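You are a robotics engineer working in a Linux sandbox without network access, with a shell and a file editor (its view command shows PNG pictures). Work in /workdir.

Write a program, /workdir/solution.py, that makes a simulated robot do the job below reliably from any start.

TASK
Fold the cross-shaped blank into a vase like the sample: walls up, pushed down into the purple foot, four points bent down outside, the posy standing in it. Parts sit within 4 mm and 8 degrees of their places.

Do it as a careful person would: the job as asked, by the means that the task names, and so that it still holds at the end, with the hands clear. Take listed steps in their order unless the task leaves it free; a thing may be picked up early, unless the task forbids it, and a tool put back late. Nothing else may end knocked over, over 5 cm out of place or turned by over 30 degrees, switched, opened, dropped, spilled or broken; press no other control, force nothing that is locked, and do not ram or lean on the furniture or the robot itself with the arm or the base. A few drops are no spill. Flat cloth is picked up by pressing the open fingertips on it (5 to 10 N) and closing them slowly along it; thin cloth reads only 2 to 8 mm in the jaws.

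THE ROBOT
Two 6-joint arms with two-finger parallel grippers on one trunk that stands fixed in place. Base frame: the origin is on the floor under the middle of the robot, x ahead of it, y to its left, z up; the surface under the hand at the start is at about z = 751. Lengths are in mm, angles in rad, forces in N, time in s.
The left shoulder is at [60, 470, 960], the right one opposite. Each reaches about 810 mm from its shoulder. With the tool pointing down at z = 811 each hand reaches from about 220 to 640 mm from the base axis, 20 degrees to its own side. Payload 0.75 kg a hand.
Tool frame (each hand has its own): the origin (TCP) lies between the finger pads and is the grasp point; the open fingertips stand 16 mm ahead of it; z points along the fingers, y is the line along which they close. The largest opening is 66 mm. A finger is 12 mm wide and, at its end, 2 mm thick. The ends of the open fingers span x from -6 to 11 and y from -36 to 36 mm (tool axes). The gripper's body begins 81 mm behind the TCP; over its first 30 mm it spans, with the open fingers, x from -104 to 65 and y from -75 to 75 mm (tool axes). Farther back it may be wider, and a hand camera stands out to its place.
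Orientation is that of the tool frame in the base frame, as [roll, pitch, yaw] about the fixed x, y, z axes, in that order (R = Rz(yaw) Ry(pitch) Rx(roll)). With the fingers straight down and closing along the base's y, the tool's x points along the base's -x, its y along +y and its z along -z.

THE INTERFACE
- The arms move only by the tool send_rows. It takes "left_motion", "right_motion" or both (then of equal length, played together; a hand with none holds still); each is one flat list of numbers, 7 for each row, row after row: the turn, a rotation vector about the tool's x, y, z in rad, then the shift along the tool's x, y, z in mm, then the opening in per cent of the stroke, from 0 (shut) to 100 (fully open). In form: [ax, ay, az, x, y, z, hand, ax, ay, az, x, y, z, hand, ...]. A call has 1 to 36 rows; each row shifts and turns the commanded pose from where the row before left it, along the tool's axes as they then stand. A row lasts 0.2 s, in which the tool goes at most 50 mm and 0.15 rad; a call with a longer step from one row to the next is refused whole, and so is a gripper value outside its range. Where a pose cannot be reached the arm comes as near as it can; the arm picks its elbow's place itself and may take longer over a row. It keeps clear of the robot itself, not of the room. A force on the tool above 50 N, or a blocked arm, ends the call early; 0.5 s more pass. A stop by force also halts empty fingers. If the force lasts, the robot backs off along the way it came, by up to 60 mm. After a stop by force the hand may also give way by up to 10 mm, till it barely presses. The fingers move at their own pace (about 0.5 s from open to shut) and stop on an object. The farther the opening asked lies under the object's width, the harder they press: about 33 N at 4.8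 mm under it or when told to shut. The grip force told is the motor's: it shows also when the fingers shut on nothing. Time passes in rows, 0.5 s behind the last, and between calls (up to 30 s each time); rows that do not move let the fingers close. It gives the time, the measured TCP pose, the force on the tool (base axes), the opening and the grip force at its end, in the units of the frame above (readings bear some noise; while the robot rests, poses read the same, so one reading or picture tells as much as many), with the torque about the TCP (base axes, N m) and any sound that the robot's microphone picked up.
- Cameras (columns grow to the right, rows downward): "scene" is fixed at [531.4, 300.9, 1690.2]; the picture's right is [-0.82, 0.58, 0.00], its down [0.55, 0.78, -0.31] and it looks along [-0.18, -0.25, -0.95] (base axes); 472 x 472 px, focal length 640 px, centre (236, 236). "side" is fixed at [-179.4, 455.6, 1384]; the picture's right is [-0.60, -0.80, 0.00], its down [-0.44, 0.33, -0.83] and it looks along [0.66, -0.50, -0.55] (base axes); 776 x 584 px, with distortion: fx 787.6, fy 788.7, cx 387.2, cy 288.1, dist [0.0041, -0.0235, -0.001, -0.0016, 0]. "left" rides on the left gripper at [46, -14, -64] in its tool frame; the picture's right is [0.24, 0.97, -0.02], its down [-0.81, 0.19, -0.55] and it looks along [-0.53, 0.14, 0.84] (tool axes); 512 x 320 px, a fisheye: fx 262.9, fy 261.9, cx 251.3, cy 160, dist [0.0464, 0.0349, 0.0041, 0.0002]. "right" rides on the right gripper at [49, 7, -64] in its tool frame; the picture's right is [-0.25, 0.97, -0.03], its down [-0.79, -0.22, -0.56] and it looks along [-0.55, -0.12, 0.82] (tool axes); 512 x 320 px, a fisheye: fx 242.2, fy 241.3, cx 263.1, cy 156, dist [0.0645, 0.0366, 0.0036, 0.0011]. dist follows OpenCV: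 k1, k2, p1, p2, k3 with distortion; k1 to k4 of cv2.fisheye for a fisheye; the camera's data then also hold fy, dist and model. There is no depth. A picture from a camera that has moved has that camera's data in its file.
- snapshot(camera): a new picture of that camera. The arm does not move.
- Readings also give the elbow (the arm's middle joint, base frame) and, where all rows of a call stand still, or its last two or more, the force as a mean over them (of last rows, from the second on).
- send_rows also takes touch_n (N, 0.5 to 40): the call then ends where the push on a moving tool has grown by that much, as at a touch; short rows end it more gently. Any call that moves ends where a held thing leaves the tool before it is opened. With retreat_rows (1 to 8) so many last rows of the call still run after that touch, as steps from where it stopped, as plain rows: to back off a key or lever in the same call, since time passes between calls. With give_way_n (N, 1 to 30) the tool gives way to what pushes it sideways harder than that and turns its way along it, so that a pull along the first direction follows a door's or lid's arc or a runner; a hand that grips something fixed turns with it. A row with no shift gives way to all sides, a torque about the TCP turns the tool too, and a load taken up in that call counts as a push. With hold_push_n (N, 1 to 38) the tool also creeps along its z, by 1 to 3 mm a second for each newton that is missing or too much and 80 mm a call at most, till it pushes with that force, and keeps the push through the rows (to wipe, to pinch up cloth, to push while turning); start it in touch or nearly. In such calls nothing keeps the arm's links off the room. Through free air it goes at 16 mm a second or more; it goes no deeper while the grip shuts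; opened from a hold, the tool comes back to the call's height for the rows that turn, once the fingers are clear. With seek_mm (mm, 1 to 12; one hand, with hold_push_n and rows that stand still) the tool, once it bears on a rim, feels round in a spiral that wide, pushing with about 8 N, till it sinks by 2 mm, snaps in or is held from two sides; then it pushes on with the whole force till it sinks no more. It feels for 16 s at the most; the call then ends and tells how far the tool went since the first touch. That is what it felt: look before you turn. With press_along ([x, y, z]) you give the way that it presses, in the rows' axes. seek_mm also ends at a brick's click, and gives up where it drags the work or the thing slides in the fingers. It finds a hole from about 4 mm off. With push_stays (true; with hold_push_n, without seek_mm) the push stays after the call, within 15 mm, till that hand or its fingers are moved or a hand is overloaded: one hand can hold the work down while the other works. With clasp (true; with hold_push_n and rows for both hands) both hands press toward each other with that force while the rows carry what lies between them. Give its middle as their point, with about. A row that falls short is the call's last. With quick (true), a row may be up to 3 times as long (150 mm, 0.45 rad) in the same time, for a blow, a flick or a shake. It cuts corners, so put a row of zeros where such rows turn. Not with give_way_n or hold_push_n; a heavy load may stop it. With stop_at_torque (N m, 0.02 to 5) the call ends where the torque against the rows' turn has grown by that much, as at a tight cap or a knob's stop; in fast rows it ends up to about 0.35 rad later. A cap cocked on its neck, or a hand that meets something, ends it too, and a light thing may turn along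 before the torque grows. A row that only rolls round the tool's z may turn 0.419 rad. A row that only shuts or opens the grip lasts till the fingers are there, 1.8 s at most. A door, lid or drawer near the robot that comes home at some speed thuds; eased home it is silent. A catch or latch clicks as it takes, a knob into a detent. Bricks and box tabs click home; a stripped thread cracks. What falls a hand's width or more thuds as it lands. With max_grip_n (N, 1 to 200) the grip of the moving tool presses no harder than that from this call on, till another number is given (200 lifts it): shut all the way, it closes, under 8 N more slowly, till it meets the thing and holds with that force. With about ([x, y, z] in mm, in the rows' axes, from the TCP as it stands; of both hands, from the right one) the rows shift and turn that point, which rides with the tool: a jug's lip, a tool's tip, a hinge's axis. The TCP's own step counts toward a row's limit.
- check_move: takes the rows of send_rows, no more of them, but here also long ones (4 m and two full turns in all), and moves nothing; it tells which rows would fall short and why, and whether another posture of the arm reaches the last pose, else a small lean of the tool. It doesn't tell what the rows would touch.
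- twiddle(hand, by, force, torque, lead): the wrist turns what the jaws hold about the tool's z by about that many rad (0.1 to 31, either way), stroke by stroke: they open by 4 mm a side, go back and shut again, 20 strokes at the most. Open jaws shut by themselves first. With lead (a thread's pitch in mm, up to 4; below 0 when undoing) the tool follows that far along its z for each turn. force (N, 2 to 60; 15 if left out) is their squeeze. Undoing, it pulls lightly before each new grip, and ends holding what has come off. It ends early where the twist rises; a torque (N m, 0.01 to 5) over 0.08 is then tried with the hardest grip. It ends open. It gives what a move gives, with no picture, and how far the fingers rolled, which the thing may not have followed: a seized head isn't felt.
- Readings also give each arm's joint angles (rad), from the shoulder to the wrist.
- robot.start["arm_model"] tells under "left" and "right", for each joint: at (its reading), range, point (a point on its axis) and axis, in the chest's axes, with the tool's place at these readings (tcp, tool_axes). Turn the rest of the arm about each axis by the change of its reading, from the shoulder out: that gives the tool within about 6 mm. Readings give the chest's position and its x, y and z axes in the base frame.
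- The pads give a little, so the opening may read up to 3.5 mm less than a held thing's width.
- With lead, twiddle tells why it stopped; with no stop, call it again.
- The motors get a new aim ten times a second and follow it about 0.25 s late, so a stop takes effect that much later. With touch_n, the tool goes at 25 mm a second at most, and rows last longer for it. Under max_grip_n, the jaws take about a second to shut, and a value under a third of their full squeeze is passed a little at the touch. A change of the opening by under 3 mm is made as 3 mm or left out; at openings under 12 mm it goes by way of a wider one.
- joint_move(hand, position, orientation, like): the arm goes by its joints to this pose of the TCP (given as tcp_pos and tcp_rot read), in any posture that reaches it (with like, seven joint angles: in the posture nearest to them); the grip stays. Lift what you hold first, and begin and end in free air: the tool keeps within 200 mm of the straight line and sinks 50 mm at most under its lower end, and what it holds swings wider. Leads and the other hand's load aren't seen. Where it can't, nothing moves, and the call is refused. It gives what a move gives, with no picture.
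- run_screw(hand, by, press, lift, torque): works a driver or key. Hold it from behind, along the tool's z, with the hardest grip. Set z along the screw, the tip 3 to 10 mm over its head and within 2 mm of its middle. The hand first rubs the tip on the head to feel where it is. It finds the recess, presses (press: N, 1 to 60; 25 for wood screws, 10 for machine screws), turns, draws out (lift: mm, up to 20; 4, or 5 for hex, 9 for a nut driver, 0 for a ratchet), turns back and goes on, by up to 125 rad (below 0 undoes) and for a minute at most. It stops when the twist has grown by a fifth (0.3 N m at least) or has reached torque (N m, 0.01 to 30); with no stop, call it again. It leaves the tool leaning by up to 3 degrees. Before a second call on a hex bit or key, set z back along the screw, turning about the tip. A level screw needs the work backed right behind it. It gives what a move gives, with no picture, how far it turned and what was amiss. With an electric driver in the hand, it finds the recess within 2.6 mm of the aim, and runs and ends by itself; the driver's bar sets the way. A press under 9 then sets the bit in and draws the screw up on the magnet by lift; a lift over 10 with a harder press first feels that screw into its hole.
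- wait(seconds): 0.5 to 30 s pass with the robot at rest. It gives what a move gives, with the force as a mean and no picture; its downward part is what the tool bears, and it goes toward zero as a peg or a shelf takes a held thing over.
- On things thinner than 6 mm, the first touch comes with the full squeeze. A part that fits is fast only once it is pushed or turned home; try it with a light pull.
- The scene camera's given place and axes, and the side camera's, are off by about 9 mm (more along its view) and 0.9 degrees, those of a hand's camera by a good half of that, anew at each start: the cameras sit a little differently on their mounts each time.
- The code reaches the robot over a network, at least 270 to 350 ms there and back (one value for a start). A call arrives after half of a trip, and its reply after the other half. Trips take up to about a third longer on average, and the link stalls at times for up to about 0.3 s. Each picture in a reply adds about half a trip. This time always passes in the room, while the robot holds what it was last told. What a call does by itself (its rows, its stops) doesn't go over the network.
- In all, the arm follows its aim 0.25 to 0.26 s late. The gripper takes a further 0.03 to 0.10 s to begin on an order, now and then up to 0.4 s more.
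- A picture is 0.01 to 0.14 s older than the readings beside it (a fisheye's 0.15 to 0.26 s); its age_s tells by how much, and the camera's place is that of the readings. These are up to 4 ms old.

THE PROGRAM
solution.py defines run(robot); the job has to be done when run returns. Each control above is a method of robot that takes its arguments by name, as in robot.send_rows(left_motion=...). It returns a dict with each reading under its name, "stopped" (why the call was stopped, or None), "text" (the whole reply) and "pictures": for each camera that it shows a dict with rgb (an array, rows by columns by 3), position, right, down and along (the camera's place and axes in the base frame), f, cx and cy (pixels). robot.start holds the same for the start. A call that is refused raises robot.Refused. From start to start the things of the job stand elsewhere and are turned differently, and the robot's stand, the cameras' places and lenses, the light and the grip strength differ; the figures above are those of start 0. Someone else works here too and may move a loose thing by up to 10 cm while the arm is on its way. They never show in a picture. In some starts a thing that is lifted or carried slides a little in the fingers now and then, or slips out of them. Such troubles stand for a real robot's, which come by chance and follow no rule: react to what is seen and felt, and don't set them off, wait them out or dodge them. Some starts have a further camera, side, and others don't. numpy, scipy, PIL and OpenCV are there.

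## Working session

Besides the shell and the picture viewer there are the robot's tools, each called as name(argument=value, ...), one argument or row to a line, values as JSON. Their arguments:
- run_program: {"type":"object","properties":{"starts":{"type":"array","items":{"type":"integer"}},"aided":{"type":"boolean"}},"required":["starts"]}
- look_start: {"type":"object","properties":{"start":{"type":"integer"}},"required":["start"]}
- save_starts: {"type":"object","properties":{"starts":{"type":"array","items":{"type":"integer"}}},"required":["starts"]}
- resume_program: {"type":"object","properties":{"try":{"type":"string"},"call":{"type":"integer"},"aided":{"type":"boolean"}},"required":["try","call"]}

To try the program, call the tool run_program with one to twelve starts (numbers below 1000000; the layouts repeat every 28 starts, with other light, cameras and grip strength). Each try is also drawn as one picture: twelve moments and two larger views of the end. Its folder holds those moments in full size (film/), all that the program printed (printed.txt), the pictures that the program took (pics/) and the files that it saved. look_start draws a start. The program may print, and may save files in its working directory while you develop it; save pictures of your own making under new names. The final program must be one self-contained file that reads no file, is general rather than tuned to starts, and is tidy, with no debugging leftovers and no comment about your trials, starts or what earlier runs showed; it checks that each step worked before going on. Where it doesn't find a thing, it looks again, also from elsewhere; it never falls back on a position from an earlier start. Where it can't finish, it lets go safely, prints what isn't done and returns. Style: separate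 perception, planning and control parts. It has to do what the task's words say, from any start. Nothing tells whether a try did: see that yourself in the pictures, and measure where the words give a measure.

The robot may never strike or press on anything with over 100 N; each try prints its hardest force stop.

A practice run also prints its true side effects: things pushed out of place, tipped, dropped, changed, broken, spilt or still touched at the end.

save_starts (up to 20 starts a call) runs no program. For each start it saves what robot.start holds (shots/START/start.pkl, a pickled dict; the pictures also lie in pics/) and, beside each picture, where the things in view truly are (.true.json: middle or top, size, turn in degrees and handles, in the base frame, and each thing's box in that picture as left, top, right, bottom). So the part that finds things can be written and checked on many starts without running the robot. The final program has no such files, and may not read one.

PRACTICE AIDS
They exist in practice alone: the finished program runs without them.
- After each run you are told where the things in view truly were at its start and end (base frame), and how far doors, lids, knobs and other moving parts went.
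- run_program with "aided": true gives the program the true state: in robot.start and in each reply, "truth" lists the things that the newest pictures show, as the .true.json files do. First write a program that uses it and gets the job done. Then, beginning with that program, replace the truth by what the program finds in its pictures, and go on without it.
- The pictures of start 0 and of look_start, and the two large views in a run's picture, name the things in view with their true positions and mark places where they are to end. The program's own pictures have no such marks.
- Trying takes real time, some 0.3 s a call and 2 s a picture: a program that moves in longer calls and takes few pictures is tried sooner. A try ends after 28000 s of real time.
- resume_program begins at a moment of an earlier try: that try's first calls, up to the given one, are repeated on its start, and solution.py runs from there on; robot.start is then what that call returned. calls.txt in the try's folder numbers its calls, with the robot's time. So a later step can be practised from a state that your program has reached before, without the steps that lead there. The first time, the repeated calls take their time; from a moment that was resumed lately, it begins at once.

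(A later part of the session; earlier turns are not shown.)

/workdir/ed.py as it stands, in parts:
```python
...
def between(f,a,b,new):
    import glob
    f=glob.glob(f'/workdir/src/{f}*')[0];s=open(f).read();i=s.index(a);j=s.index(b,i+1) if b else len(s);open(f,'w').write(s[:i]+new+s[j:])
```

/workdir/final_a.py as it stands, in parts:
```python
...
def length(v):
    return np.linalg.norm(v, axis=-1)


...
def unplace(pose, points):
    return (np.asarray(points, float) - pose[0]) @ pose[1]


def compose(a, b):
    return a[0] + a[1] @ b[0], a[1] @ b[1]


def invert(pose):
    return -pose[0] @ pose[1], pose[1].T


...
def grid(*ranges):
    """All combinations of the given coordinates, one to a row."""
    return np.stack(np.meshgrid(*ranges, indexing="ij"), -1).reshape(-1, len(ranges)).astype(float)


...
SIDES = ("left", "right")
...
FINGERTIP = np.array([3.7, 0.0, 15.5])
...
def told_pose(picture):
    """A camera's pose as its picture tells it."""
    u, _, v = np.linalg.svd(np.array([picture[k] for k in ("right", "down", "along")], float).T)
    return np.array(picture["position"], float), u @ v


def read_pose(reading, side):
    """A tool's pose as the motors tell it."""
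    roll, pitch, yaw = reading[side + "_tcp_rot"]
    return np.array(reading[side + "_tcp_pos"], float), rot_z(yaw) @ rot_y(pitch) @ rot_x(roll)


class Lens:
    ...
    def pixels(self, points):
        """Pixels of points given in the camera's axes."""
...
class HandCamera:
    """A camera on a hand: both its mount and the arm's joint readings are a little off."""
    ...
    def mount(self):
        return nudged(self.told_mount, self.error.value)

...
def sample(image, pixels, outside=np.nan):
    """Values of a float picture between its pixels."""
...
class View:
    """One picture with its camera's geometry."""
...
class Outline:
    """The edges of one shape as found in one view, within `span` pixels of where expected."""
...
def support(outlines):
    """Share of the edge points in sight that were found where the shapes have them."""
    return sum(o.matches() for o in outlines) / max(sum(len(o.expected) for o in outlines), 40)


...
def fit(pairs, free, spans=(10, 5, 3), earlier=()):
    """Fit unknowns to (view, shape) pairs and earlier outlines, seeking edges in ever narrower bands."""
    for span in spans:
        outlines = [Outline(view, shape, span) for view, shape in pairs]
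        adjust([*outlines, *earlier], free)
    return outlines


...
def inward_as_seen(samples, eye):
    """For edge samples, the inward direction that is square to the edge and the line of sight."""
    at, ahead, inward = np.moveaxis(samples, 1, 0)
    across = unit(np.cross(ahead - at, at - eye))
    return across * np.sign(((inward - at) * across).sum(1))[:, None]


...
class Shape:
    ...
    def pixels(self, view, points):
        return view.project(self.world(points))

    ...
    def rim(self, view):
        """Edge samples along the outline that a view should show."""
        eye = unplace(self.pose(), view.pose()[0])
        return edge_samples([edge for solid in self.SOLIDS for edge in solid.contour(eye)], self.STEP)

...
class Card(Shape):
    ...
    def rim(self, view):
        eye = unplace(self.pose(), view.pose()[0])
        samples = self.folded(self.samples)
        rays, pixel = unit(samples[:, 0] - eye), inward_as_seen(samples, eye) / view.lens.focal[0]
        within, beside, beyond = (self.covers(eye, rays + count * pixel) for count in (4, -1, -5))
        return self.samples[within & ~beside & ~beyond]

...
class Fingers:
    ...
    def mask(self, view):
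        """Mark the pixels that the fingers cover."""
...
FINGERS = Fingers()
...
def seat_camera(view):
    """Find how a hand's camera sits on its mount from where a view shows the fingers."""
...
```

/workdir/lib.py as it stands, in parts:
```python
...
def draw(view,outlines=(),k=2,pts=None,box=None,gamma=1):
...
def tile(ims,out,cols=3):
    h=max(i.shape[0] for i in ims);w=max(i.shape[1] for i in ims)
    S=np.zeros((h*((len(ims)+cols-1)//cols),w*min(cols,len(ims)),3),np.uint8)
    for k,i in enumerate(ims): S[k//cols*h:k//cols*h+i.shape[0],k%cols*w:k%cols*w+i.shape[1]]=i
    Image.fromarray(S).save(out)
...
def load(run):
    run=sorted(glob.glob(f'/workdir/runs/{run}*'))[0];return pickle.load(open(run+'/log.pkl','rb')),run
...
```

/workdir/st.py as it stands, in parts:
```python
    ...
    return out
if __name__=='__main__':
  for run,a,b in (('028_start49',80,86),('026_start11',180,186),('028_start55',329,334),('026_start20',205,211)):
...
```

```bash
cd /workdir && cat lib.py cs.py t7.py ed.py; cat dev/full.py; ls; ls -d runs/* tries/* 2>/dev/null | tail -50
```

```text
import glob,pickle,sys,time,json
for f in sorted(glob.glob('/workdir/src/*.py')): exec(compile(open(f).read(),f,'exec'))
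from PIL import Image
np.set_printoptions(precision=2,suppress=True,linewidth=200)
def draw(view,outlines=(),k=2,pts=None,box=None,gamma=1):
    im=cv2.resize((255*(view.rgb/255)**gamma).astype(np.uint8),None,fx=k,fy=k,interpolation=cv2.INTER_CUBIC)
    cs,_=cv2.findContours(cv2.resize((view.clear<.5).astype(np.uint8),None,fx=k,fy=k),cv2.RETR_LIST,cv2.CHAIN_APPROX_NONE);cv2.drawContours(im,cs,-1,(0,90,200),1)
    def dot(u,c): cv2.circle(im,(int((u[0]+.5)*k),int((u[1]+.5)*k)),1,c,-1)
    for o in outlines:
        if o.view is not view: continue
        for u in o.shape.pixels(view,o.expected): dot(u,(255,0,0))
        for u,m in zip(o.pixels,o.misfit()): dot(u,(0,255,0) if abs(m)<1.2 else (255,200,0))
    if pts is not None:
        for u in np.clip(view.project(pts),-999,2000): dot(u,(0,255,255))
    if box: im=im[int(box[1]*k):int(box[3]*k),int(box[0]*k):int(box[2]*k)]
    return im
def tile(ims,out,cols=3):
    h=max(i.shape[0] for i in ims);w=max(i.shape[1] for i in ims)
    S=np.zeros((h*((len(ims)+cols-1)//cols),w*min(cols,len(ims)),3),np.uint8)
    for k,i in enumerate(ims): S[k//cols*h:k//cols*h+i.shape[0],k%cols*w:k%cols*w+i.shape[1]]=i
    Image.fromarray(S).save(out)
import re
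def load(run):
    run=sorted(glob.glob(f'/workdir/runs/{run}*'))[0];return pickle.load(open(run+'/log.pkl','rb')),run
def views_of(run,which=None,cal=None):
    """calibrated hand views of a run: {call: view}, each with .truth"""
    d,path=load(run);txt=open((load(cal)[1] if cal else path)+'/notes.txt').read();C=eval(re.findall(r'CAL (.*)',txt)[-1])
    cams={};st=(load(cal)[0] if cal else d)[0][2];T={};V={};last=d[0][2]
    for s in SIDES:
        cams[s]=HandCamera(s,compose(invert(read_pose(st,s)),told_pose(st['pictures'][s])))
        cams[s].joint_error.value[:],cams[s].error.value[:]=C[s]
    for s in ('scene','side'):
        cams[s]=FixedCamera(s)
        if s in C: cams[s].error.value[:]=C[s]
    for i,(n,k,r) in enumerate(d):
        T={**T,**{t['name']:t for t in (r.get('truth') or [])}}
        if 'left_joint angles' in r: last=r
        if n=='snapshot' and (which is None or i in which):
            s=k['camera'];p=r['pictures'][s]
            if s in SIDES:
                v=View(cams[s],p,np.delete(last[s+'_joint angles'],2)*JOINT_SIGNS[s],last[s+'_finger_gap']);FINGERS.mask(v)
            else: v=View(cams[s],p)
            v.truth=T;v.raw=p['rgb'];V[i]=v
    return V
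def around(v,im,c,half,k):
    u=(v.project(np.array(c,float))*k).astype(int);h=int(half*k)
    u=np.clip(u,0,im.shape[1::-1]);return np.ascontiguousarray(np.pad(im,((h,h),(h,h),(0,0)))[u[1]:u[1]+2*h,u[0]:u[0]+2*h])
def why(motions,H,top=6,name=lambda m:''):
    import collections;R=[]
    for m in motions:
        for side in SIDES:
            poses,gaps=zip(*in_between(m.steps(),35))
            for first in both_postures(side,poses[0]):
                path=[first]
                for p in poses: path.append(joint_angles(side,p,path[-1]))
                Q=np.array(path[1:]);room=np.minimum(Q-JOINT_MIN,JOINT_MAX-Q);room[:,4]=np.minimum(room[:,4],Q[:,4]*np.sign(first[4])-.2)
                i,j=np.unravel_index(room.argmin(),room.shape);R.append([room.min(),side,m,Q,gaps,f'j{j+1}={Q[i,j]/DEG:.0f}@{i}/{len(Q)}'])
    R.sort(key=lambda r:-r[0]);print(sum(r[0]>0 for r in R),'reachable')
    for r in R[:top]:
        c=Space(r[1],H).clearances(list(r[3]),r[4]);print(f'{r[0]:.2f}',r[1],r[5],f'obs{c.argmin()}={c.min():.0f}',name(r[2]))
def scene_at(run,call):
    d,p=load(run);F=[f for f in pickle.load(open(p+'/fits.pkl','rb')) if max(f[2])>call][0][0]
    S=Scene(Board(),Card());S.stand=F['stand']
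    for t in (S.board,S.card,S.foot,S.posy,S.sample): t.restore(F[t.NAME])
    return S
from lib import *
for run in sorted(sum((glob.glob('runs/'+a+'*') for a in sys.argv[1:]),[])):
    V=views_of(run[5:],range(70));o=run[5:].replace('_start',' ')
    for s in SIDES:
        vs=[v for v in V.values() if v.camera.name==s and v.gap>60][:7]
        O=[Outline(v,FINGERS,3) for v in vs]
        o+=f" | {vs[0].camera.error.value[:3].round(1).tolist()} {(vs[0].camera.error.value[3:]/DEG).round(1).tolist()} s{support(O):.2f}".replace(', ',' ')
    print(o)
from lib import *
V=views_of('039_start126019',range(45));vs=[v for v in V.values() if v.camera.name=='right']
ims=[]
for v in (vs[0],vs[3]):
    ims.append(draw(v,[Outline(v,FINGERS,3)],k=1.5,gamma=.7)); ims.append(cv2.resize(np.dstack([(v.maps['black']*255).astype(np.uint8)]*3),None,fx=1.5,fy=1.5))
tile(ims,'v/a.png',2)
import re
def sub(f,a,b,n=1):
    import glob
    f=glob.glob(f'/workdir/src/{f}*')[0];s=open(f).read()
    assert s.count(a)>=1 and (n!=1 or s.count(a)==1),(f,a[:60],s.count(a));open(f,'w').write(s.replace(a,b))
def between(f,a,b,new):
    import glob
    f=glob.glob(f'/workdir/src/{f}*')[0];s=open(f).read();i=s.index(a);j=s.index(b,i+1) if b else len(s);open(f,'w').write(s[:i]+new+s[j:])
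job_run = _job_run
NAMES = {'blank': 'blossom vase blank', 'foot': 'purple vase foot', 'posy': 'paper posy', 'sample': 'sample vase', 'board': 'folding board'}
def against_truth(thing, T):
    t = T.get(NAMES[thing.NAME]); o = f'{thing.NAME} {thing.position.round(1).tolist()} y{thing.yaw / DEG:.0f} t{thing.lean / DEG:.1f}'
    if thing.NAME == 'blank': o += f' b{(thing.bends.value / DEG).round().astype(int).tolist()}'
    if t:
        c = thing.world({'posy': [0, -4.6, 86], 'blank': [0, 0, 0], 'board': [0, 0, 11]}.get(thing.NAME, [0, 0, t['size'][2] / 2]))
        o += f" ERR {(c - t['centre']).round(1).tolist()} y{wrap(thing.yaw - t['yaw'] * DEG, thing.PERIOD if thing.NAME != 'board' else QUARTER) / DEG:.0f} T{t['tilt']}"
        if thing.NAME == 'blank':
            k = round((thing.yaw - t['yaw'] * DEG) / QUARTER); W = np.roll(['right', 'back', 'left', 'front'], -k)
            o += ' B' + str([round(s * T.get(f'blossom vase blank {w} {p}', {'now': 999})['now']) for p, s in (('wall', 1), ('point', -1)) for w in W])
    return o
def spy(cls, name, after, before=None):
    old = getattr(cls, name); static = isinstance(cls.__dict__[name], staticmethod)
    def new(*a, **k):
        if before: before(*a, **k)
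        r = old(*a, **k); after(r, *a, **k); return r
    setattr(cls, name, staticmethod(new) if static else new)
def experiment(R):
    import builtins
    R.fits = []; R.last = []
    spy(Fitting, '__init__', lambda r, f, *a, **k: R.last.append(f))
    def state(s): return {t.NAME: [u.value.copy() for u in t.unknowns] for t in (s.board, s.card, s.foot, s.posy, s.sample)} | {'stand': s.stand}
    spy(View, '__init__', lambda r, v, *a, **k: setattr(v, 'call', len(R.log) - 1))
    spy(Scene, 'locate', lambda r, s, th, views, *a, **k: R.note(f'#{len(R.fits) - 1}', 'loc' if r else 'LOST', f'{max(R.last, key=lambda f: f.score).support:.2f}', against_truth(th, R.truth)),
        lambda s, th, views, *a, **k: R.last.clear() or R.fits.append((state(s), th.NAME, [v.call for v in views], a, k)))
    spy(Scene, 'unmoved', lambda r, th, views: r or R.note('MOVED', against_truth(th, R.truth)))
    spy(Calibration, 'add_view', lambda r, c, v: v in c.views or R.note('calview rejected', v.camera.name))
    def cal(r, w):
        R.note('CAL', {s: (np.round(a.camera.joint_error.value, 5).tolist(), np.round(a.camera.error.value, 5).tolist()) for s, a in w.rig.arms.items()} | {c.name: np.round(c.error.value, 5).tolist() for c in w.rig.cameras})
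        for t in (w.scene.board, w.scene.card, w.scene.foot, w.scene.posy): R.note('cal', against_truth(t, R.truth))
    spy(Worker, 'survey', cal)
    spy(Worker, 'approach', lambda r, *a, **k: R.note('AT', r[0].side, type(r[1]).__name__, (r[0].joints() / DEG).round().astype(int).tolist()))
    spy(Arm, 'grip', lambda r, a, o, *x, **k: o or R.note('shut', a.gap, a.rig.reading[a.side + '_grip_force']))
    spy(Arm, 'sink', lambda r, a, p, *x, **k: R.note('sunk', (a.pose()[0] - p[0]).round(1).tolist()))
    spy(Fold, 'refit', lambda r, f, *a: R.note('refit', place(f.hold, FINGERTIP)[:2].round().tolist(), round((bearing(-f.hold[1][:, 2]) - f.skew) / DEG)))
    old = Setback.__init__
    Setback.__init__ = lambda s, m: (old(s, m), R.note('SETBACK', m))[0]
    t0 = time.process_time()
    try: job_run(R)
    finally:
        pickle.dump(R.fits, open('fits.pkl', 'wb')); R.note('cpu', round(time.process_time() - t0))
        if R.truth: R.snapshot(camera='scene'); R.state('END', 'side' if 'side' in R.start['pictures'] else None)
b1.py
b2.py
build.py
caltest.py
cb.py
cs.py
dev
ed.py
fb.py
final_a.py
fitb.py
fs.py
geo.py
jumps.py
k1.py
k2.py
last.py
lib.py
m1.py
m2.py
mkres.py
nn.sh
notes.sh
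nq.sh
par.sh
pics
pk.py
ps.py
runs
s2.py
s3.py
s4.py
s5.py
s6.py
s7.py
shots
sim.py
solution.py
src
src_old
src_v1
src_v2
src_v3
st.py
st2.py
start0
t.py
t2.py
t3.py
t4.py
t5.py
t6.py
t7.py
tools.py
tr.py
v
v1.py
w1.py
runs/031_start52
runs/031_start53
runs/031_start83
runs/032_start111
runs/032_start32
runs/032_start38
runs/032_start40
runs/032_start48
runs/034_start139
runs/034_start167
runs/034_start195
runs/034_start58
runs/034_start76
runs/035_start104
runs/035_start391
runs/035_start57
runs/035_start62
runs/035_start65
runs/035_start72
runs/035_start77
runs/035_start86
runs/036_start10022
runs/036_start1008
runs/036_start11016
runs/036_start12015
runs/036_start2020
runs/036_start3029
runs/036_start4011
runs/036_start5022
runs/036_start6033
runs/036_start7014
runs/036_start8025
runs/036_start9038
runs/037_start62
runs/038_start112018
runs/038_start126019
runs/038_start14001
runs/038_start140021
runs/038_start154024
runs/038_start168027
runs/038_start28002
runs/038_start42008
runs/038_start56009
runs/038_start70011
runs/038_start84015
runs/038_start98016
runs/039_start11016
runs/039_start126019
runs/039_start154024
runs/039_start42008
```

```bash
cd /workdir && ls runs/038_start154024/pics | grep png | head -30 | tr '\n' ' '; cat runs/038_start154024/printed.txt | head -30; cat runs/038_start154024/pics/023_right.json; cat > t8.py <<'E'
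from lib import *
p='runs/038_start154024/pics/'
fs=[f for f in sorted(glob.glob(p+'0[0-4]*.png')) if 'left' in f or 'right' in f][:12]
print(fs)
tile([np.array(Image.open(f).convert('RGB')) for f in fs[:9]],'v/a.png',3)
E
python t8.py
```

```text
000_left.png 000_right.png 000_scene.png 000_side.png 004_scene.png 005_side.png 006_scene.png 007_side.png 009_left.png 014_left.png 017_left.png 023_right.png 026_right.png 031_right.png 035_right.png 038_right.png 041_right.png 044_right.png 050_left.png 052_left.png 055_left.png 059_left.png 063_right.png 064_scene.png 065_side.png 076_right.png 077_scene.png 078_side.png 092_right.png 094_right.png Setback: the blank was not found.
Setback: something was moved.
Setback: something was moved.
Setback: something was moved.
Setback: something was moved.
Setback: the right hand is held up.
Setback: the foot was not found.
Setback: the blank was not found.
Setback: the blank was not found.
Setback: the blank was not found.
Not done: blank set in the foot; blank pushed down; four points bent down; posy standing in the vase.
{"position": [279.3, -220.9, 1111.9], "right": [-0.2181, 0.9262, 0.3078], "down": [0.9269, 0.0979, 0.3623], "along": [0.3054, 0.3643, -0.8798], "f": 267.6, "cx": 264.8, "cy": 155.6, "fy": 266.6, "dist": [0.048, 0.0243, 0.0039, 0.0014], "model": "fisheye", "age_s": 0.237}['runs/038_start154024/pics/000_left.png', 'runs/038_start154024/pics/000_right.png', 'runs/038_start154024/pics/009_left.png', 'runs/038_start154024/pics/014_left.png', 'runs/038_start154024/pics/017_left.png', 'runs/038_start154024/pics/023_right.png', 'runs/038_start154024/pics/026_right.png', 'runs/038_start154024/pics/031_right.png', 'runs/038_start154024/pics/035_right.png', 'runs/038_start154024/pics/038_right.png', 'runs/038_start154024/pics/041_right.png',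 'runs/038_start154024/pics/044_right.png']
```

View /workdir/v/a.png

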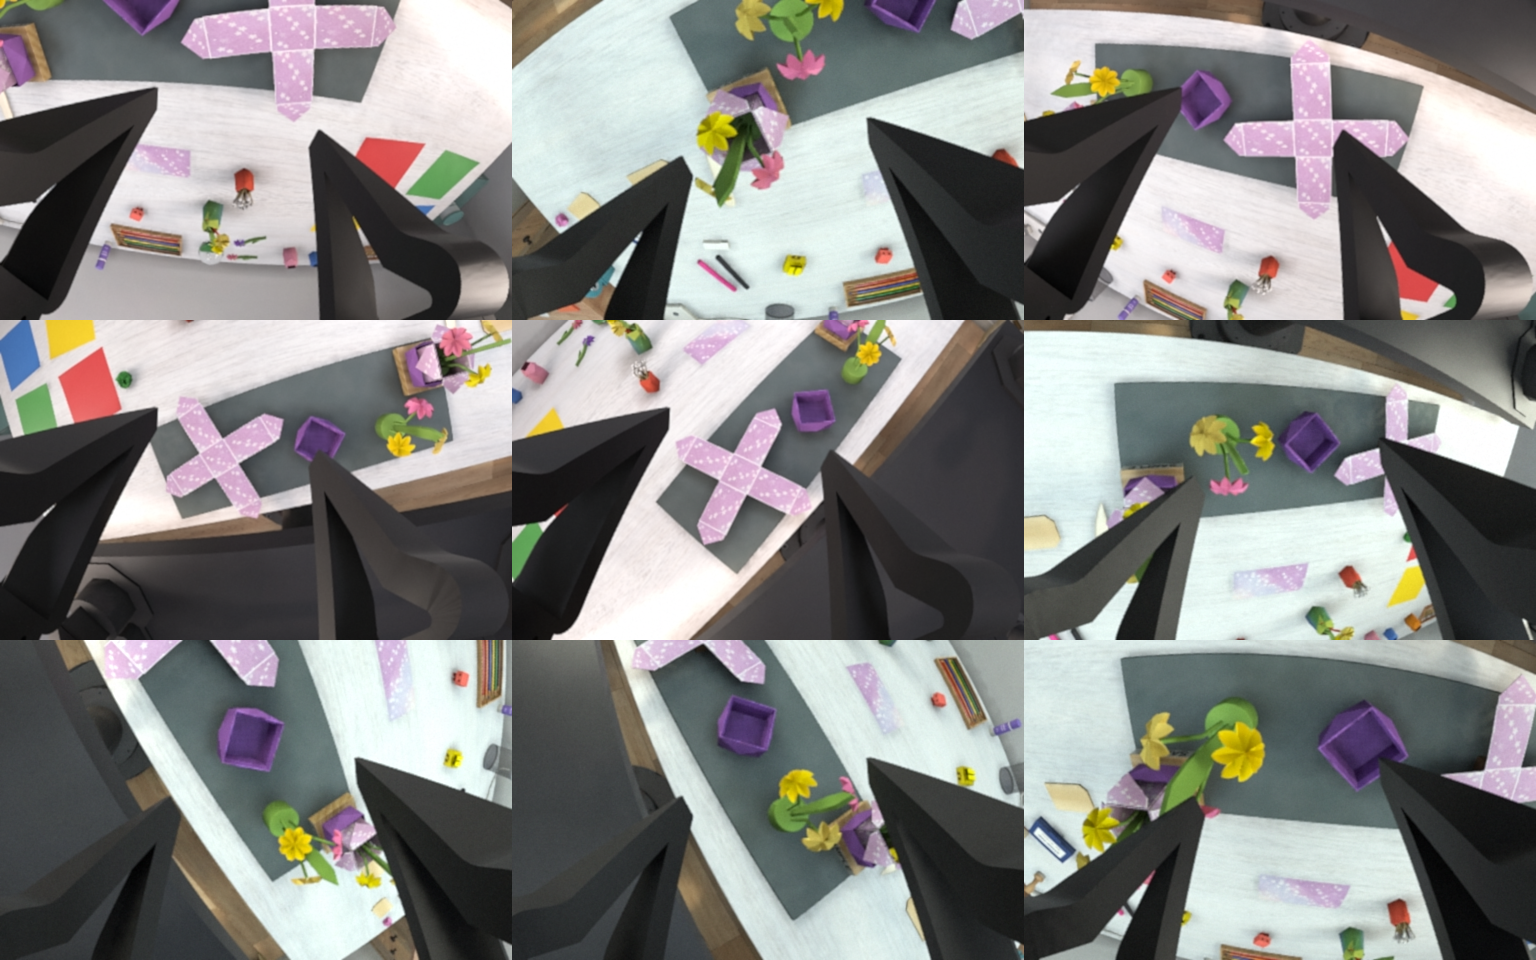

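```bash
cd /workdir && ls runs/038_start154024 | head; head -c 1200 runs/038_start154024/calls.txt; ls shots | tr '\n' ' '; ls runs/*/log.pkl | tail -45 | tr '\n' ' '
```

```text
calls.txt
film
film.png
pics
printed.txt
solution.py
1 3.8 s send_rows
2 7.2 s send_rows
3 7.5 s snapshot
4 8.1 s snapshot
5 9.1 s snapshot
6 9.6 s snapshot
7 13.8 s send_rows
8 14.2 s snapshot
9 22.7 s send_rows
10 24.8 s send_rows
11 25.1 s snapshot
12 29.2 s send_rows
13 29.5 s snapshot
14 38.3 s send_rows
15 41.2 s send_rows
16 44.4 s send_rows
17 44.7 s snapshot
18 51.5 s send_rows
19 51.8 s snapshot
20 54.1 s send_rows
21 62.2 s send_rows
22 65.5 s send_rows
23 65.8 s snapshot
24 79.8 s send_rows
25 84.2 s send_rows
26 84.5 s snapshot
27 89.2 s send_rows
28 89.5 s snapshot
29 97.2 s send_rows
30 97.6 s snapshot
31 106.8 s send_rows
32 107.2 s snapshot
33 117.2 s send_rows
34 120.4 s send_rows
35 124.2 s send_rows
36 124.6 s snapshot
37 130.0 s send_rows
38 130.3 s snapshot
39 139.3 s send_rows
40 139.6 s snapshot
41 149.5 s send_rows
42 151.2 s send_rows
43 151.6 s snapshot
44 160.4 s send_rows
45 163.8 s send_rows
46 164.2 s snapshot
47 164.7 s snapshot
48 165.1 s snapshot
49 168.2 s send_rows
50 169.5 s send_rows
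51 170.7 s send_rows
52 171.9 s send_rows
53 173.3 s send_rows
54 174.5 s send_rows
55 175.8 s send_rows
56 179.0 s send_rows
57 182.7 s send_rows
58 183.0 s snapshot
59 183.5 s snapshot
60 184.0 s snapshot
61 186.0 0 1 10 1001 11 111 12 13 139 14 15 16 167 17 18 19 195 2 20 21 22 223 23 24 25 251 26 27 279 28 29 3 307 335 363 4 45 5 500027 55 6 7 8 83 9 runs/026_start16/log.pkl runs/026_start20/log.pkl runs/026_start3/log.pkl runs/026_start6/log.pkl runs/026_start8/log.pkl runs/027_start20/log.pkl runs/028_start3/log.pkl runs/028_start30/log.pkl runs/028_start37/log.pkl runs/028_start44/log.pkl runs/028_start49/log.pkl runs/028_start55/log.pkl runs/029_start55/log.pkl runs/030_start55/log.pkl runs/031_start29/log.pkl runs/031_start43/log.pkl runs/031_start46/log.pkl runs/031_start47/log.pkl runs/031_start51/log.pkl runs/031_start52/log.pkl runs/031_start53/log.pkl runs/031_start83/log.pkl runs/032_start111/log.pkl runs/032_start32/log.pkl runs/032_start38/log.pkl runs/032_start40/log.pkl runs/032_start48/log.pkl runs/034_start139/log.pkl runs/034_start167/log.pkl runs/034_start195/log.pkl runs/034_start58/log.pkl runs/034_start76/log.pkl runs/035_start104/log.pkl runs/035_start391/log.pkl runs/035_start57/log.pkl runs/035_start62/log.pkl runs/035_start65/log.pkl runs/035_start72/log.pkl runs/035_start77/log.pkl runs/035_start86/log.pkl runs/037_start62/log.pkl runs/039_start11016/log.pkl runs/039_start126019/log.pkl runs/039_start154024/log.pkl runs/039_start42008/log.pkl 
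```

save_starts(
  starts=[10022,1008,11016,12015,2020,3029,4011,5022,6033,7014,8025,9038,112018,126019,14001,140021,154024,168027,28002,42008],
)

```text
shots/10022: start.pkl, pics/000_scene.true.json, pics/000_right.true.json, pics/000_left.true.json, pics/000_side.true.json
shots/1008: start.pkl, pics/000_scene.true.json, pics/000_right.true.json, pics/000_left.true.json, pics/000_side.true.json
shots/11016: start.pkl, pics/000_scene.true.json, pics/000_right.true.json, pics/000_left.true.json, pics/000_side.true.json
shots/12015: start.pkl, pics/000_scene.true.json, pics/000_right.true.json, pics/000_left.true.json, pics/000_side.true.json
shots/2020: start.pkl, pics/000_scene.true.json, pics/000_right.true.json, pics/000_left.true.json, pics/000_side.true.json
shots/3029: start.pkl, pics/000_scene.true.json, pics/000_right.true.json, pics/000_left.true.json, pics/000_side.true.json
shots/4011: start.pkl, pics/000_scene.true.json, pics/000_right.true.json, pics/000_left.true.json, pics/000_side.true.json
shots/5022: start.pkl, pics/000_scene.true.json, pics/000_right.true.json, pics/000_left.true.json, pics/000_side.true.json
shots/6033: start.pkl, pics/000_scene.true.json, pics/000_right.true.json, pics/000_left.true.json, pics/000_side.true.json
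shots/7014: start.pkl, pics/000_scene.true.json, pics/000_right.true.json, pics/000_left.true.json, pics/000_side.true.json
shots/8025: start.pkl, pics/000_scene.true.json, pics/000_right.true.json, pics/000_left.true.json, pics/000_side.true.json
shots/9038: start.pkl, pics/000_scene.true.json, pics/000_right.true.json, pics/000_left.true.json, pics/000_side.true.json
shots/112018: start.pkl, pics/000_scene.true.json, pics/000_right.true.json, pics/000_left.true.json, pics/000_side.true.json
shots/126019: start.pkl, pics/000_scene.true.json, pics/000_right.true.json, pics/000_left.true.json, pics/000_side.true.json
shots/14001: start.pkl, pics/000_scene.true.json, pics/000_right.true.json, pics/000_left.true.json, pics/000_side.true.json
shots/140021: start.pkl, pics/000_scene.true.json, pics/000_right.true.json, pics/000_left.true.json, pics/000_side.true.json
shots/154024: start.pkl, pics/000_scene.true.json, pics/000_right.true.json, pics/000_left.true.json, pics/000_side.true.json
shots/168027: start.pkl, pics/000_scene.true.json, pics/000_right.true.json, pics/000_left.true.json, pics/000_side.true.json
shots/28002: start.pkl, pics/000_scene.true.json, pics/000_right.true.json, pics/000_left.true.json, pics/000_side.true.json
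shots/42008: start.pkl, pics/000_scene.true.json, pics/000_right.true.json, pics/000_left.true.json, pics/000_side.true.json
```

save_starts(
  starts=[56009,70011,84015,98016],
)

```text
shots/56009: start.pkl, pics/000_scene.true.json, pics/000_right.true.json, pics/000_left.true.json, pics/000_side.true.json
shots/70011: start.pkl, pics/000_scene.true.json, pics/000_right.true.json, pics/000_left.true.json, pics/000_side.true.json
shots/84015: start.pkl, pics/000_scene.true.json, pics/000_right.true.json, pics/000_left.true.json, pics/000_side.true.json
shots/98016: start.pkl, pics/000_scene.true.json, pics/000_right.true.json, pics/000_left.true.json, pics/000_side.true.json
```

```bash
cd /workdir && cp -r src src_v3b 2>/dev/null; python - <<'E'
from ed import *
between('35','def seat_camera(view):','def aim_roughly','''def seat_camera(camera, views):
    """Find how a hand's camera sits on its mount from where views show the open fingers."""
    # A lit finger may look grey in one view, but only what is behind it is ever white or coloured.
    behind = np.max([np.maximum(view.maps["table"], view.coloured) for view in views], axis=0)
    finger = np.mean([view.maps["black"] for view in views], axis=0) - behind
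    camera.error.value[:] = 0
    eye, rot = camera.mount()
    samples = FINGERS.rim(views[0], 3)
    samples = samples[samples[:, 0, 2] > -20]
    at, inward = samples[:, 0], inward_as_seen(samples, eye)
    for step, count, margin in ((2.0, 9, 1.5), (0.6, 3, 0.7)):
        shifts = np.arange(-count, count + 1) * step
        tries = camera.error.value[:3] + grid(shifts, shifts, shifts)
        inner, outer = (views[0].lens.pixels((at + offset * inward - eye) @ rot - tries[:, None])
                        for offset in (margin, -margin))
        camera.error.value[:3] = tries[(sample(finger, inner, 0) - sample(finger, outer, 0)).sum(1).argmax()]
    fit([(view, FINGERS) for view in views], [camera.error], (5, 3))
    for view in views:
        FINGERS.mask(view)


''')
E
cat > t9.py <<'E'
from lib import *
import os
def pics_of(run,side,n=7):
    num=run.split('start')[-1]
    st=pickle.load(open(run+'/log.pkl','rb'))[0][2] if os.path.exists(run+'/log.pkl') else pickle.load(open(f'shots/{num}/start.pkl','rb'))
    cam=HandCamera(side,compose(invert(read_pose(st,side)),told_pose(st['pictures'][side])))
    V=[]
    for f in sorted(glob.glob(run+f'/pics/[0-9][0-9][0-9]_{side}.png'))[1:n+1]:
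        p=json.load(open(f[:-4]+'.json'));p['rgb']=np.array(Image.open(f).convert('RGB'))
        V.append(View(cam,p,None,66.0))
    return cam,V
if __name__=='__main__':
  for run in sorted(sum((glob.glob('runs/'+a+'*') for a in sys.argv[1:]),[])):
    o=run[5:].replace('_start',' ').ljust(10)
    for s in SIDES:
        cam,V=pics_of(run,s);E=[];S=[]
        for vs in (V,V[:3],V[:1],V[1:2],V[2:3]):
            seat_camera(cam,vs);E.append(unplace(cam.mount(),FINGERTIP));S.append(support([Outline(v,FINGERS,3) for v in V]))
            if vs is V: e=cam.error.value.copy()
        o+=f" | {e[:3].round(0).astype(int).tolist()} s{S[0]:.2f} d3 {length(E[1]-E[0]):.1f} s{S[1]:.2f} d1 {max(length(x-E[0]) for x in E[2:]):.1f}".replace(', ',' ')
    print(o,flush=True)
E
nproc; for r in 026 028 031 032 034 035 036 038 039; do python t9.py $r > /tmp/o$r.txt 2>&1 & done; wait; cat /tmp/o0{26,28,31,32,34,35,36,38,39}.txt
```

```text
2
026 11     | [-8 -3 10] s0.31 d3 17.1 s0.67 d1 17.2 | [-1 -1 1] s0.67 d3 0.1 s0.67 d1 0.2
026 16     | [-3 3 0] s0.85 d3 0.0 s0.85 d1 0.1 | [-1 4 5] s0.74 d3 0.1 s0.74 d1 7.8
026 20     | [-3 -6 0] s0.79 d3 0.0 s0.79 d1 0.8 | [2 -3 0] s0.74 d3 0.0 s0.74 d1 16.0
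026 3      | [3 1 9] s0.74 d3 0.0 s0.75 d1 0.4 | [-6 4 -6] s0.79 d3 0.0 s0.79 d1 0.1
026 6      | [4 2 2] s0.76 d3 0.0 s0.76 d1 0.1 | [-5 0 -1] s0.82 d3 0.0 s0.82 d1 7.8
026 8      | [5 1 -13] s0.80 d3 0.0 s0.81 d1 0.1 | [0 -1 -3] s0.77 d3 0.1 s0.77 d1 0.2
028 3      | [3 1 9] s0.72 d3 0.0 s0.72 d1 0.4 | [-6 4 -6] s0.66 d3 0.0 s0.66 d1 0.1
028 30     | [-5 0 6] s0.67 d3 0.0 s0.67 d1 0.4 | [0 4 -1] s0.81 d3 0.0 s0.81 d1 0.1
028 37     | [5 2 2] s0.82 d3 0.0 s0.82 d1 0.1 | [-3 -1 -7] s0.85 d3 0.1 s0.85 d1 0.2
028 44     | [-2 0 -3] s0.76 d3 0.1 s0.75 d1 0.1 | [0 -2 -3] s0.81 d3 0.0 s0.82 d1 0.2
028 49     | [1 2 -17] s0.80 d3 0.0 s0.80 d1 0.2 | [-5 -1 1] s0.80 d3 0.0 s0.80 d1 1.2
028 55     | [7 -1 6] s0.58 d3 7.3 s0.76 d1 7.3 | [-3 -4 -2] s0.85 d3 0.0 s0.85 d1 0.1
031 29     | [2 2 0] s0.81 d3 0.0 s0.81 d1 0.0 | [-2 2 -5] s0.82 d3 0.0 s0.82 d1 16.6
031 43     | [1 0 5] s0.86 d3 0.0 s0.86 d1 0.2 | [-3 -1 3] s0.78 d3 0.0 s0.78 d1 0.1
031 46     | [-3 6 7] s0.74 d3 0.0 s0.75 d1 0.2 | [0 5 3] s0.86 d3 0.0 s0.86 d1 0.3
031 47     | [3 2 1] s0.77 d3 0.0 s0.78 d1 6.5 | [-5 3 1] s0.77 d3 0.0 s0.77 d1 7.8
031 51     | [0 0 -1] s0.74 d3 0.1 s0.75 d1 0.4 | [-3 2 -1] s0.76 d3 0.1 s0.76 d1 12.0
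031 52     | [-1 0 8] s0.79 d3 0.0 s0.79 d1 0.1 | [-4 1 -3] s0.71 d3 0.1 s0.72 d1 15.0
031 53     | [2 -3 -5] s0.85 d3 0.0 s0.85 d1 0.1 | [0 -2 1] s0.87 d3 0.1 s0.86 d1 11.1
031 83     | [-4 2 8] s0.76 d3 0.0 s0.76 d1 3.2 | [0 -3 -3] s0.73 d3 0.1 s0.73 d1 0.3
032 111    | [0 2 -5] s0.81 d3 0.0 s0.81 d1 0.1 | [-1 -4 3] s0.79 d3 0.0 s0.79 d1 0.1
032 32     | [0 3 -4] s0.82 d3 0.0 s0.82 d1 0.1 | [1 -2 13] s0.82 d3 0.0 s0.82 d1 0.3
032 38     | [-5 -1 -5] s0.86 d3 0.0 s0.86 d1 0.1 | [-2 2 -1] s0.80 d3 0.0 s0.80 d1 7.6
032 40     | [-4 1 2] s0.76 d3 0.0 s0.76 d1 0.1 | [1 6 1] s0.71 d3 0.0 s0.71 d1 0.2
032 48     | [-5 1 -3] s0.75 d3 0.0 s0.75 d1 0.1 | [4 3 -8] s0.79 d3 0.0 s0.79 d1 0.1
034 139    | [-3 2 5] s0.80 d3 0.0 s0.80 d1 0.2 | [0 3 -13] s0.76 d3 0.0 s0.76 d1 0.1
034 167    | [-1 2 -4] s0.87 d3 0.0 s0.87 d1 0.0 | [1 3 -5] s0.74 d3 0.1 s0.74 d1 0.1
034 195    | [-5 4 2] s0.84 d3 0.0 s0.84 d1 0.1 | [-6 4 0] s0.83 d3 0.1 s0.83 d1 0.1
034 58     | [0 -1 -16] s0.85 d3 0.1 s0.85 d1 0.2 | [-6 3 2] s0.90 d3 0.0 s0.90 d1 0.1
034 76     | [-2 2 -3] s0.76 d3 0.0 s0.76 d1 0.2 | [2 3 -3] s0.73 d3 0.0 s0.73 d1 2.0
035 104    | [5 -1 -6] s0.73 d3 0.0 s0.73 d1 0.1 | [2 4 -5] s0.70 d3 0.0 s0.70 d1 0.2
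035 391    | [-2 -5 -9] s0.85 d3 0.0 s0.85 d1 0.1 | [-1 0 -11] s0.81 d3 0.0 s0.81 d1 0.1
035 57     | [0 -4 -1] s0.84 d3 0.0 s0.84 d1 0.1 | [-2 1 -1] s0.75 d3 0.1 s0.74 d1 0.9
035 62     | [2 0 -12] s0.70 d3 0.0 s0.70 d1 0.2 | [-5 5 6] s0.75 d3 0.0 s0.75 d1 0.0
035 65     | [-1 1 0] s0.86 d3 0.0 s0.86 d1 0.3 | [3 0 -8] s0.79 d3 0.1 s0.79 d1 0.1
035 72     | [1 -2 2] s0.76 d3 4.6 s0.71 d1 4.7 | [3 3 0] s0.79 d3 0.0 s0.79 d1 0.1
035 77     | [3 -1 -4] s0.84 d3 0.0 s0.84 d1 0.1 | [-2 2 8] s0.71 d3 0.0 s0.71 d1 7.7
035 86     | [-5 1 5] s0.80 d3 0.0 s0.81 d1 0.1 | [1 -2 0] s0.82 d3 0.0 s0.82 d1 0.1
036 10022  | [1 -2 1] s0.82 d3 0.0 s0.82 d1 0.1 | [1 -3 2] s0.87 d3 0.0 s0.87 d1 0.1
036 1008   | [0 1 -7] s0.65 d3 0.1 s0.65 d1 0.2 | [-2 -3 -1] s0.69 d3 0.0 s0.69 d1 8.4
036 11016  | [2 2 -1] s0.75 d3 0.0 s0.75 d1 0.1 | [3 3 -8] s0.72 d3 0.0 s0.72 d1 0.3
036 12015  | [0 6 -8] s0.77 d3 0.0 s0.77 d1 0.1 | [2 0 2] s0.74 d3 0.1 s0.74 d1 0.6
036 2020   | [5 0 2] s0.84 d3 0.0 s0.85 d1 0.1 | [0 4 2] s0.81 d3 0.0 s0.81 d1 0.1
036 3029   | [-3 -4 2] s0.82 d3 0.0 s0.82 d1 20.5 | [1 7 -2] s0.81 d3 0.0 s0.81 d1 0.2
036 4011   | [-1 4 15] s0.67 d3 0.0 s0.67 d1 0.3 | [-3 -1 7] s0.70 d3 0.0 s0.70 d1 9.4
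036 5022   | [-7 1 -1] s0.65 d3 0.0 s0.65 d1 5.1 | [0 2 2] s0.73 d3 0.0 s0.73 d1 1.1
036 6033   | [1 2 -2] s0.81 d3 0.0 s0.81 d1 0.1 | [-1 0 0] s0.85 d3 0.0 s0.85 d1 0.1
036 7014   | [-1 4 2] s0.77 d3 0.1 s0.77 d1 0.2 | [0 1 7] s0.70 d3 0.0 s0.70 d1 0.2
036 8025   | [4 0 -7] s0.75 d3 0.1 s0.75 d1 6.7 | [2 3 2] s0.61 d3 0.2 s0.62 d1 5.7
036 9038   | [3 -1 -3] s0.77 d3 0.0 s0.78 d1 8.8 | [-7 4 3] s0.80 d3 0.0 s0.80 d1 0.1
038 112018 | [3 2 2] s0.72 d3 0.1 s0.72 d1 22.6 | [-2 -2 0] s0.70 d3 0.1 s0.70 d1 0.3
038 126019 | [-2 2 2] s0.85 d3 0.0 s0.85 d1 0.1 | [0 4 4] s0.66 d3 0.0 s0.66 d1 16.0
038 14001  | [0 3 1] s0.78 d3 0.0 s0.78 d1 0.1 | [-6 -3 8] s0.71 d3 0.1 s0.71 d1 0.1
038 140021 | [0 2 2] s0.78 d3 0.0 s0.79 d1 0.2 | [-2 1 -1] s0.79 d3 0.0 s0.79 d1 15.4
038 154024 | [1 0 2] s0.82 d3 0.0 s0.82 d1 0.1 | [-1 -6 3] s0.72 d3 0.1 s0.73 d1 0.4
038 168027 | [0 2 -2] s0.77 d3 0.0 s0.77 d1 0.1 | [2 -1 5] s0.69 d3 0.1 s0.69 d1 0.3
038 28002  | [0 -5 0] s0.71 d3 0.0 s0.71 d1 0.3 | [-2 1 12] s0.77 d3 0.0 s0.77 d1 0.1
038 42008  | [4 -1 -1] s0.84 d3 0.0 s0.84 d1 0.1 | [-4 -1 -4] s0.82 d3 0.0 s0.82 d1 0.1
038 56009  | [-1 -1 1] s0.86 d3 0.0 s0.86 d1 0.2 | [1 1 -2] s0.74 d3 0.1 s0.74 d1 0.2
038 70011  | [-4 -3 -2] s0.79 d3 0.0 s0.79 d1 0.1 | [-6 7 -9] s0.81 d3 0.0 s0.82 d1 8.9
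038 84015  | [0 -4 -3] s0.88 d3 0.0 s0.88 d1 14.1 | [-8 -2 -10] s0.85 d3 0.0 s0.85 d1 0.1
038 98016  | [3 3 -7] s0.83 d3 0.0 s0.83 d1 0.2 | [5 -7 -1] s0.67 d3 0.1 s0.67 d1 5.0
039 11016  | [2 2 -1] s0.74 d3 0.0 s0.74 d1 0.2 | [3 3 -8] s0.72 d3 0.0 s0.72 d1 0.2
039 126019 | [-2 2 2] s0.85 d3 0.0 s0.85 d1 0.1 | [0 4 4] s0.66 d3 0.0 s0.66 d1 16.0
039 154024 | [1 0 2] s0.82 d3 0.0 s0.82 d1 0.1 | [0 -6 3] s0.71 d3 0.1 s0.71 d1 0.5
039 42008  | [4 -1 -1] s0.84 d3 0.0 s0.85 d1 0.1 | [-4 -1 -4] s0.82 d3 0.0 s0.82 d1 0.1
```

```bash
cd /workdir && grep -n "seat_camera" src/*.py && cat > t10.py <<'E'
from t9 import *
src=open('src_v3/35_find.py').read();i=src.index('def seat_camera');j=src.index('def aim_roughly')
new=seat_camera
import lib
exec(src[i:j].replace('seat_camera','old_seat'),lib.__dict__)
for run in sorted(glob.glob('runs/03[68]*')):
  for s in SIDES:
    cam,V=pics_of(run,s,3);new(cam,V);a=unplace(cam.mount(),FINGERTIP)
    cam.error.value[:]=0;lib.old_seat(V[0]);d=length(unplace(cam.mount(),FINGERTIP)-a)
    if d>1: print(run,s,round(d,1),cam.error.value[:3])
ims=[]
for run,s in (('runs/035_start72','left'),):
    cam,V=pics_of(run,s)
    for vs in (V[:3],V):
        new(cam,vs);print(cam.error.value[:3],[round(support([Outline(v,FINGERS,3)]),2) for v in V])
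        ims+=[draw(v,[Outline(v,FINGERS,3)],k=1.2,gamma=.7) for v in V[:3]]
tile(ims,'v/a.png',3)
for run in ('runs/026_start11','runs/028_start55'):
    cam,V=pics_of(run,'left');new(cam,V[:3]);print(run,[round(support([Outline(v,FINGERS,3)]),2) for v in V])
E
python t10.py
```

```text
src/35_find.py:202:def seat_camera(camera, views):
src/35_find.py:268:            seat_camera(view)
runs/036_start5022 left 5.1 [-3.56 -0.39  3.59]
runs/038_start112018 right 14.9 [ 1.43 -7.81 12.88]
runs/038_start126019 right 13.4 [ 2.74 -0.97 15.43]
runs/038_start14001 right 11.2 [ 1.36 -6.3  17.68]
runs/038_start154024 right 12.0 [ 2.5  -7.81 14.13]
runs/038_start168027 right 13.8 [ 9.68 -6.01 17.77]
runs/038_start42008 right 14.3 [-0.73 -5.36  9.7 ]
[-3.48 -0.86 -2.1 ] [0.67, 0.81, 0.81, 0.63, 0.77, 0.69, 0.55]
[ 1.39 -2.17  1.6 ] [0.85, 0.87, 0.57, 0.82, 0.88, 0.83, 0.48]
runs/026_start11 [0.64, 0.7, 0.73, 0.43, 0.92, 0.48, 0.79]
runs/028_start55 [0.96, 0.85, 0.48, 0.88, 0.71, 0.58, 0.83]
```

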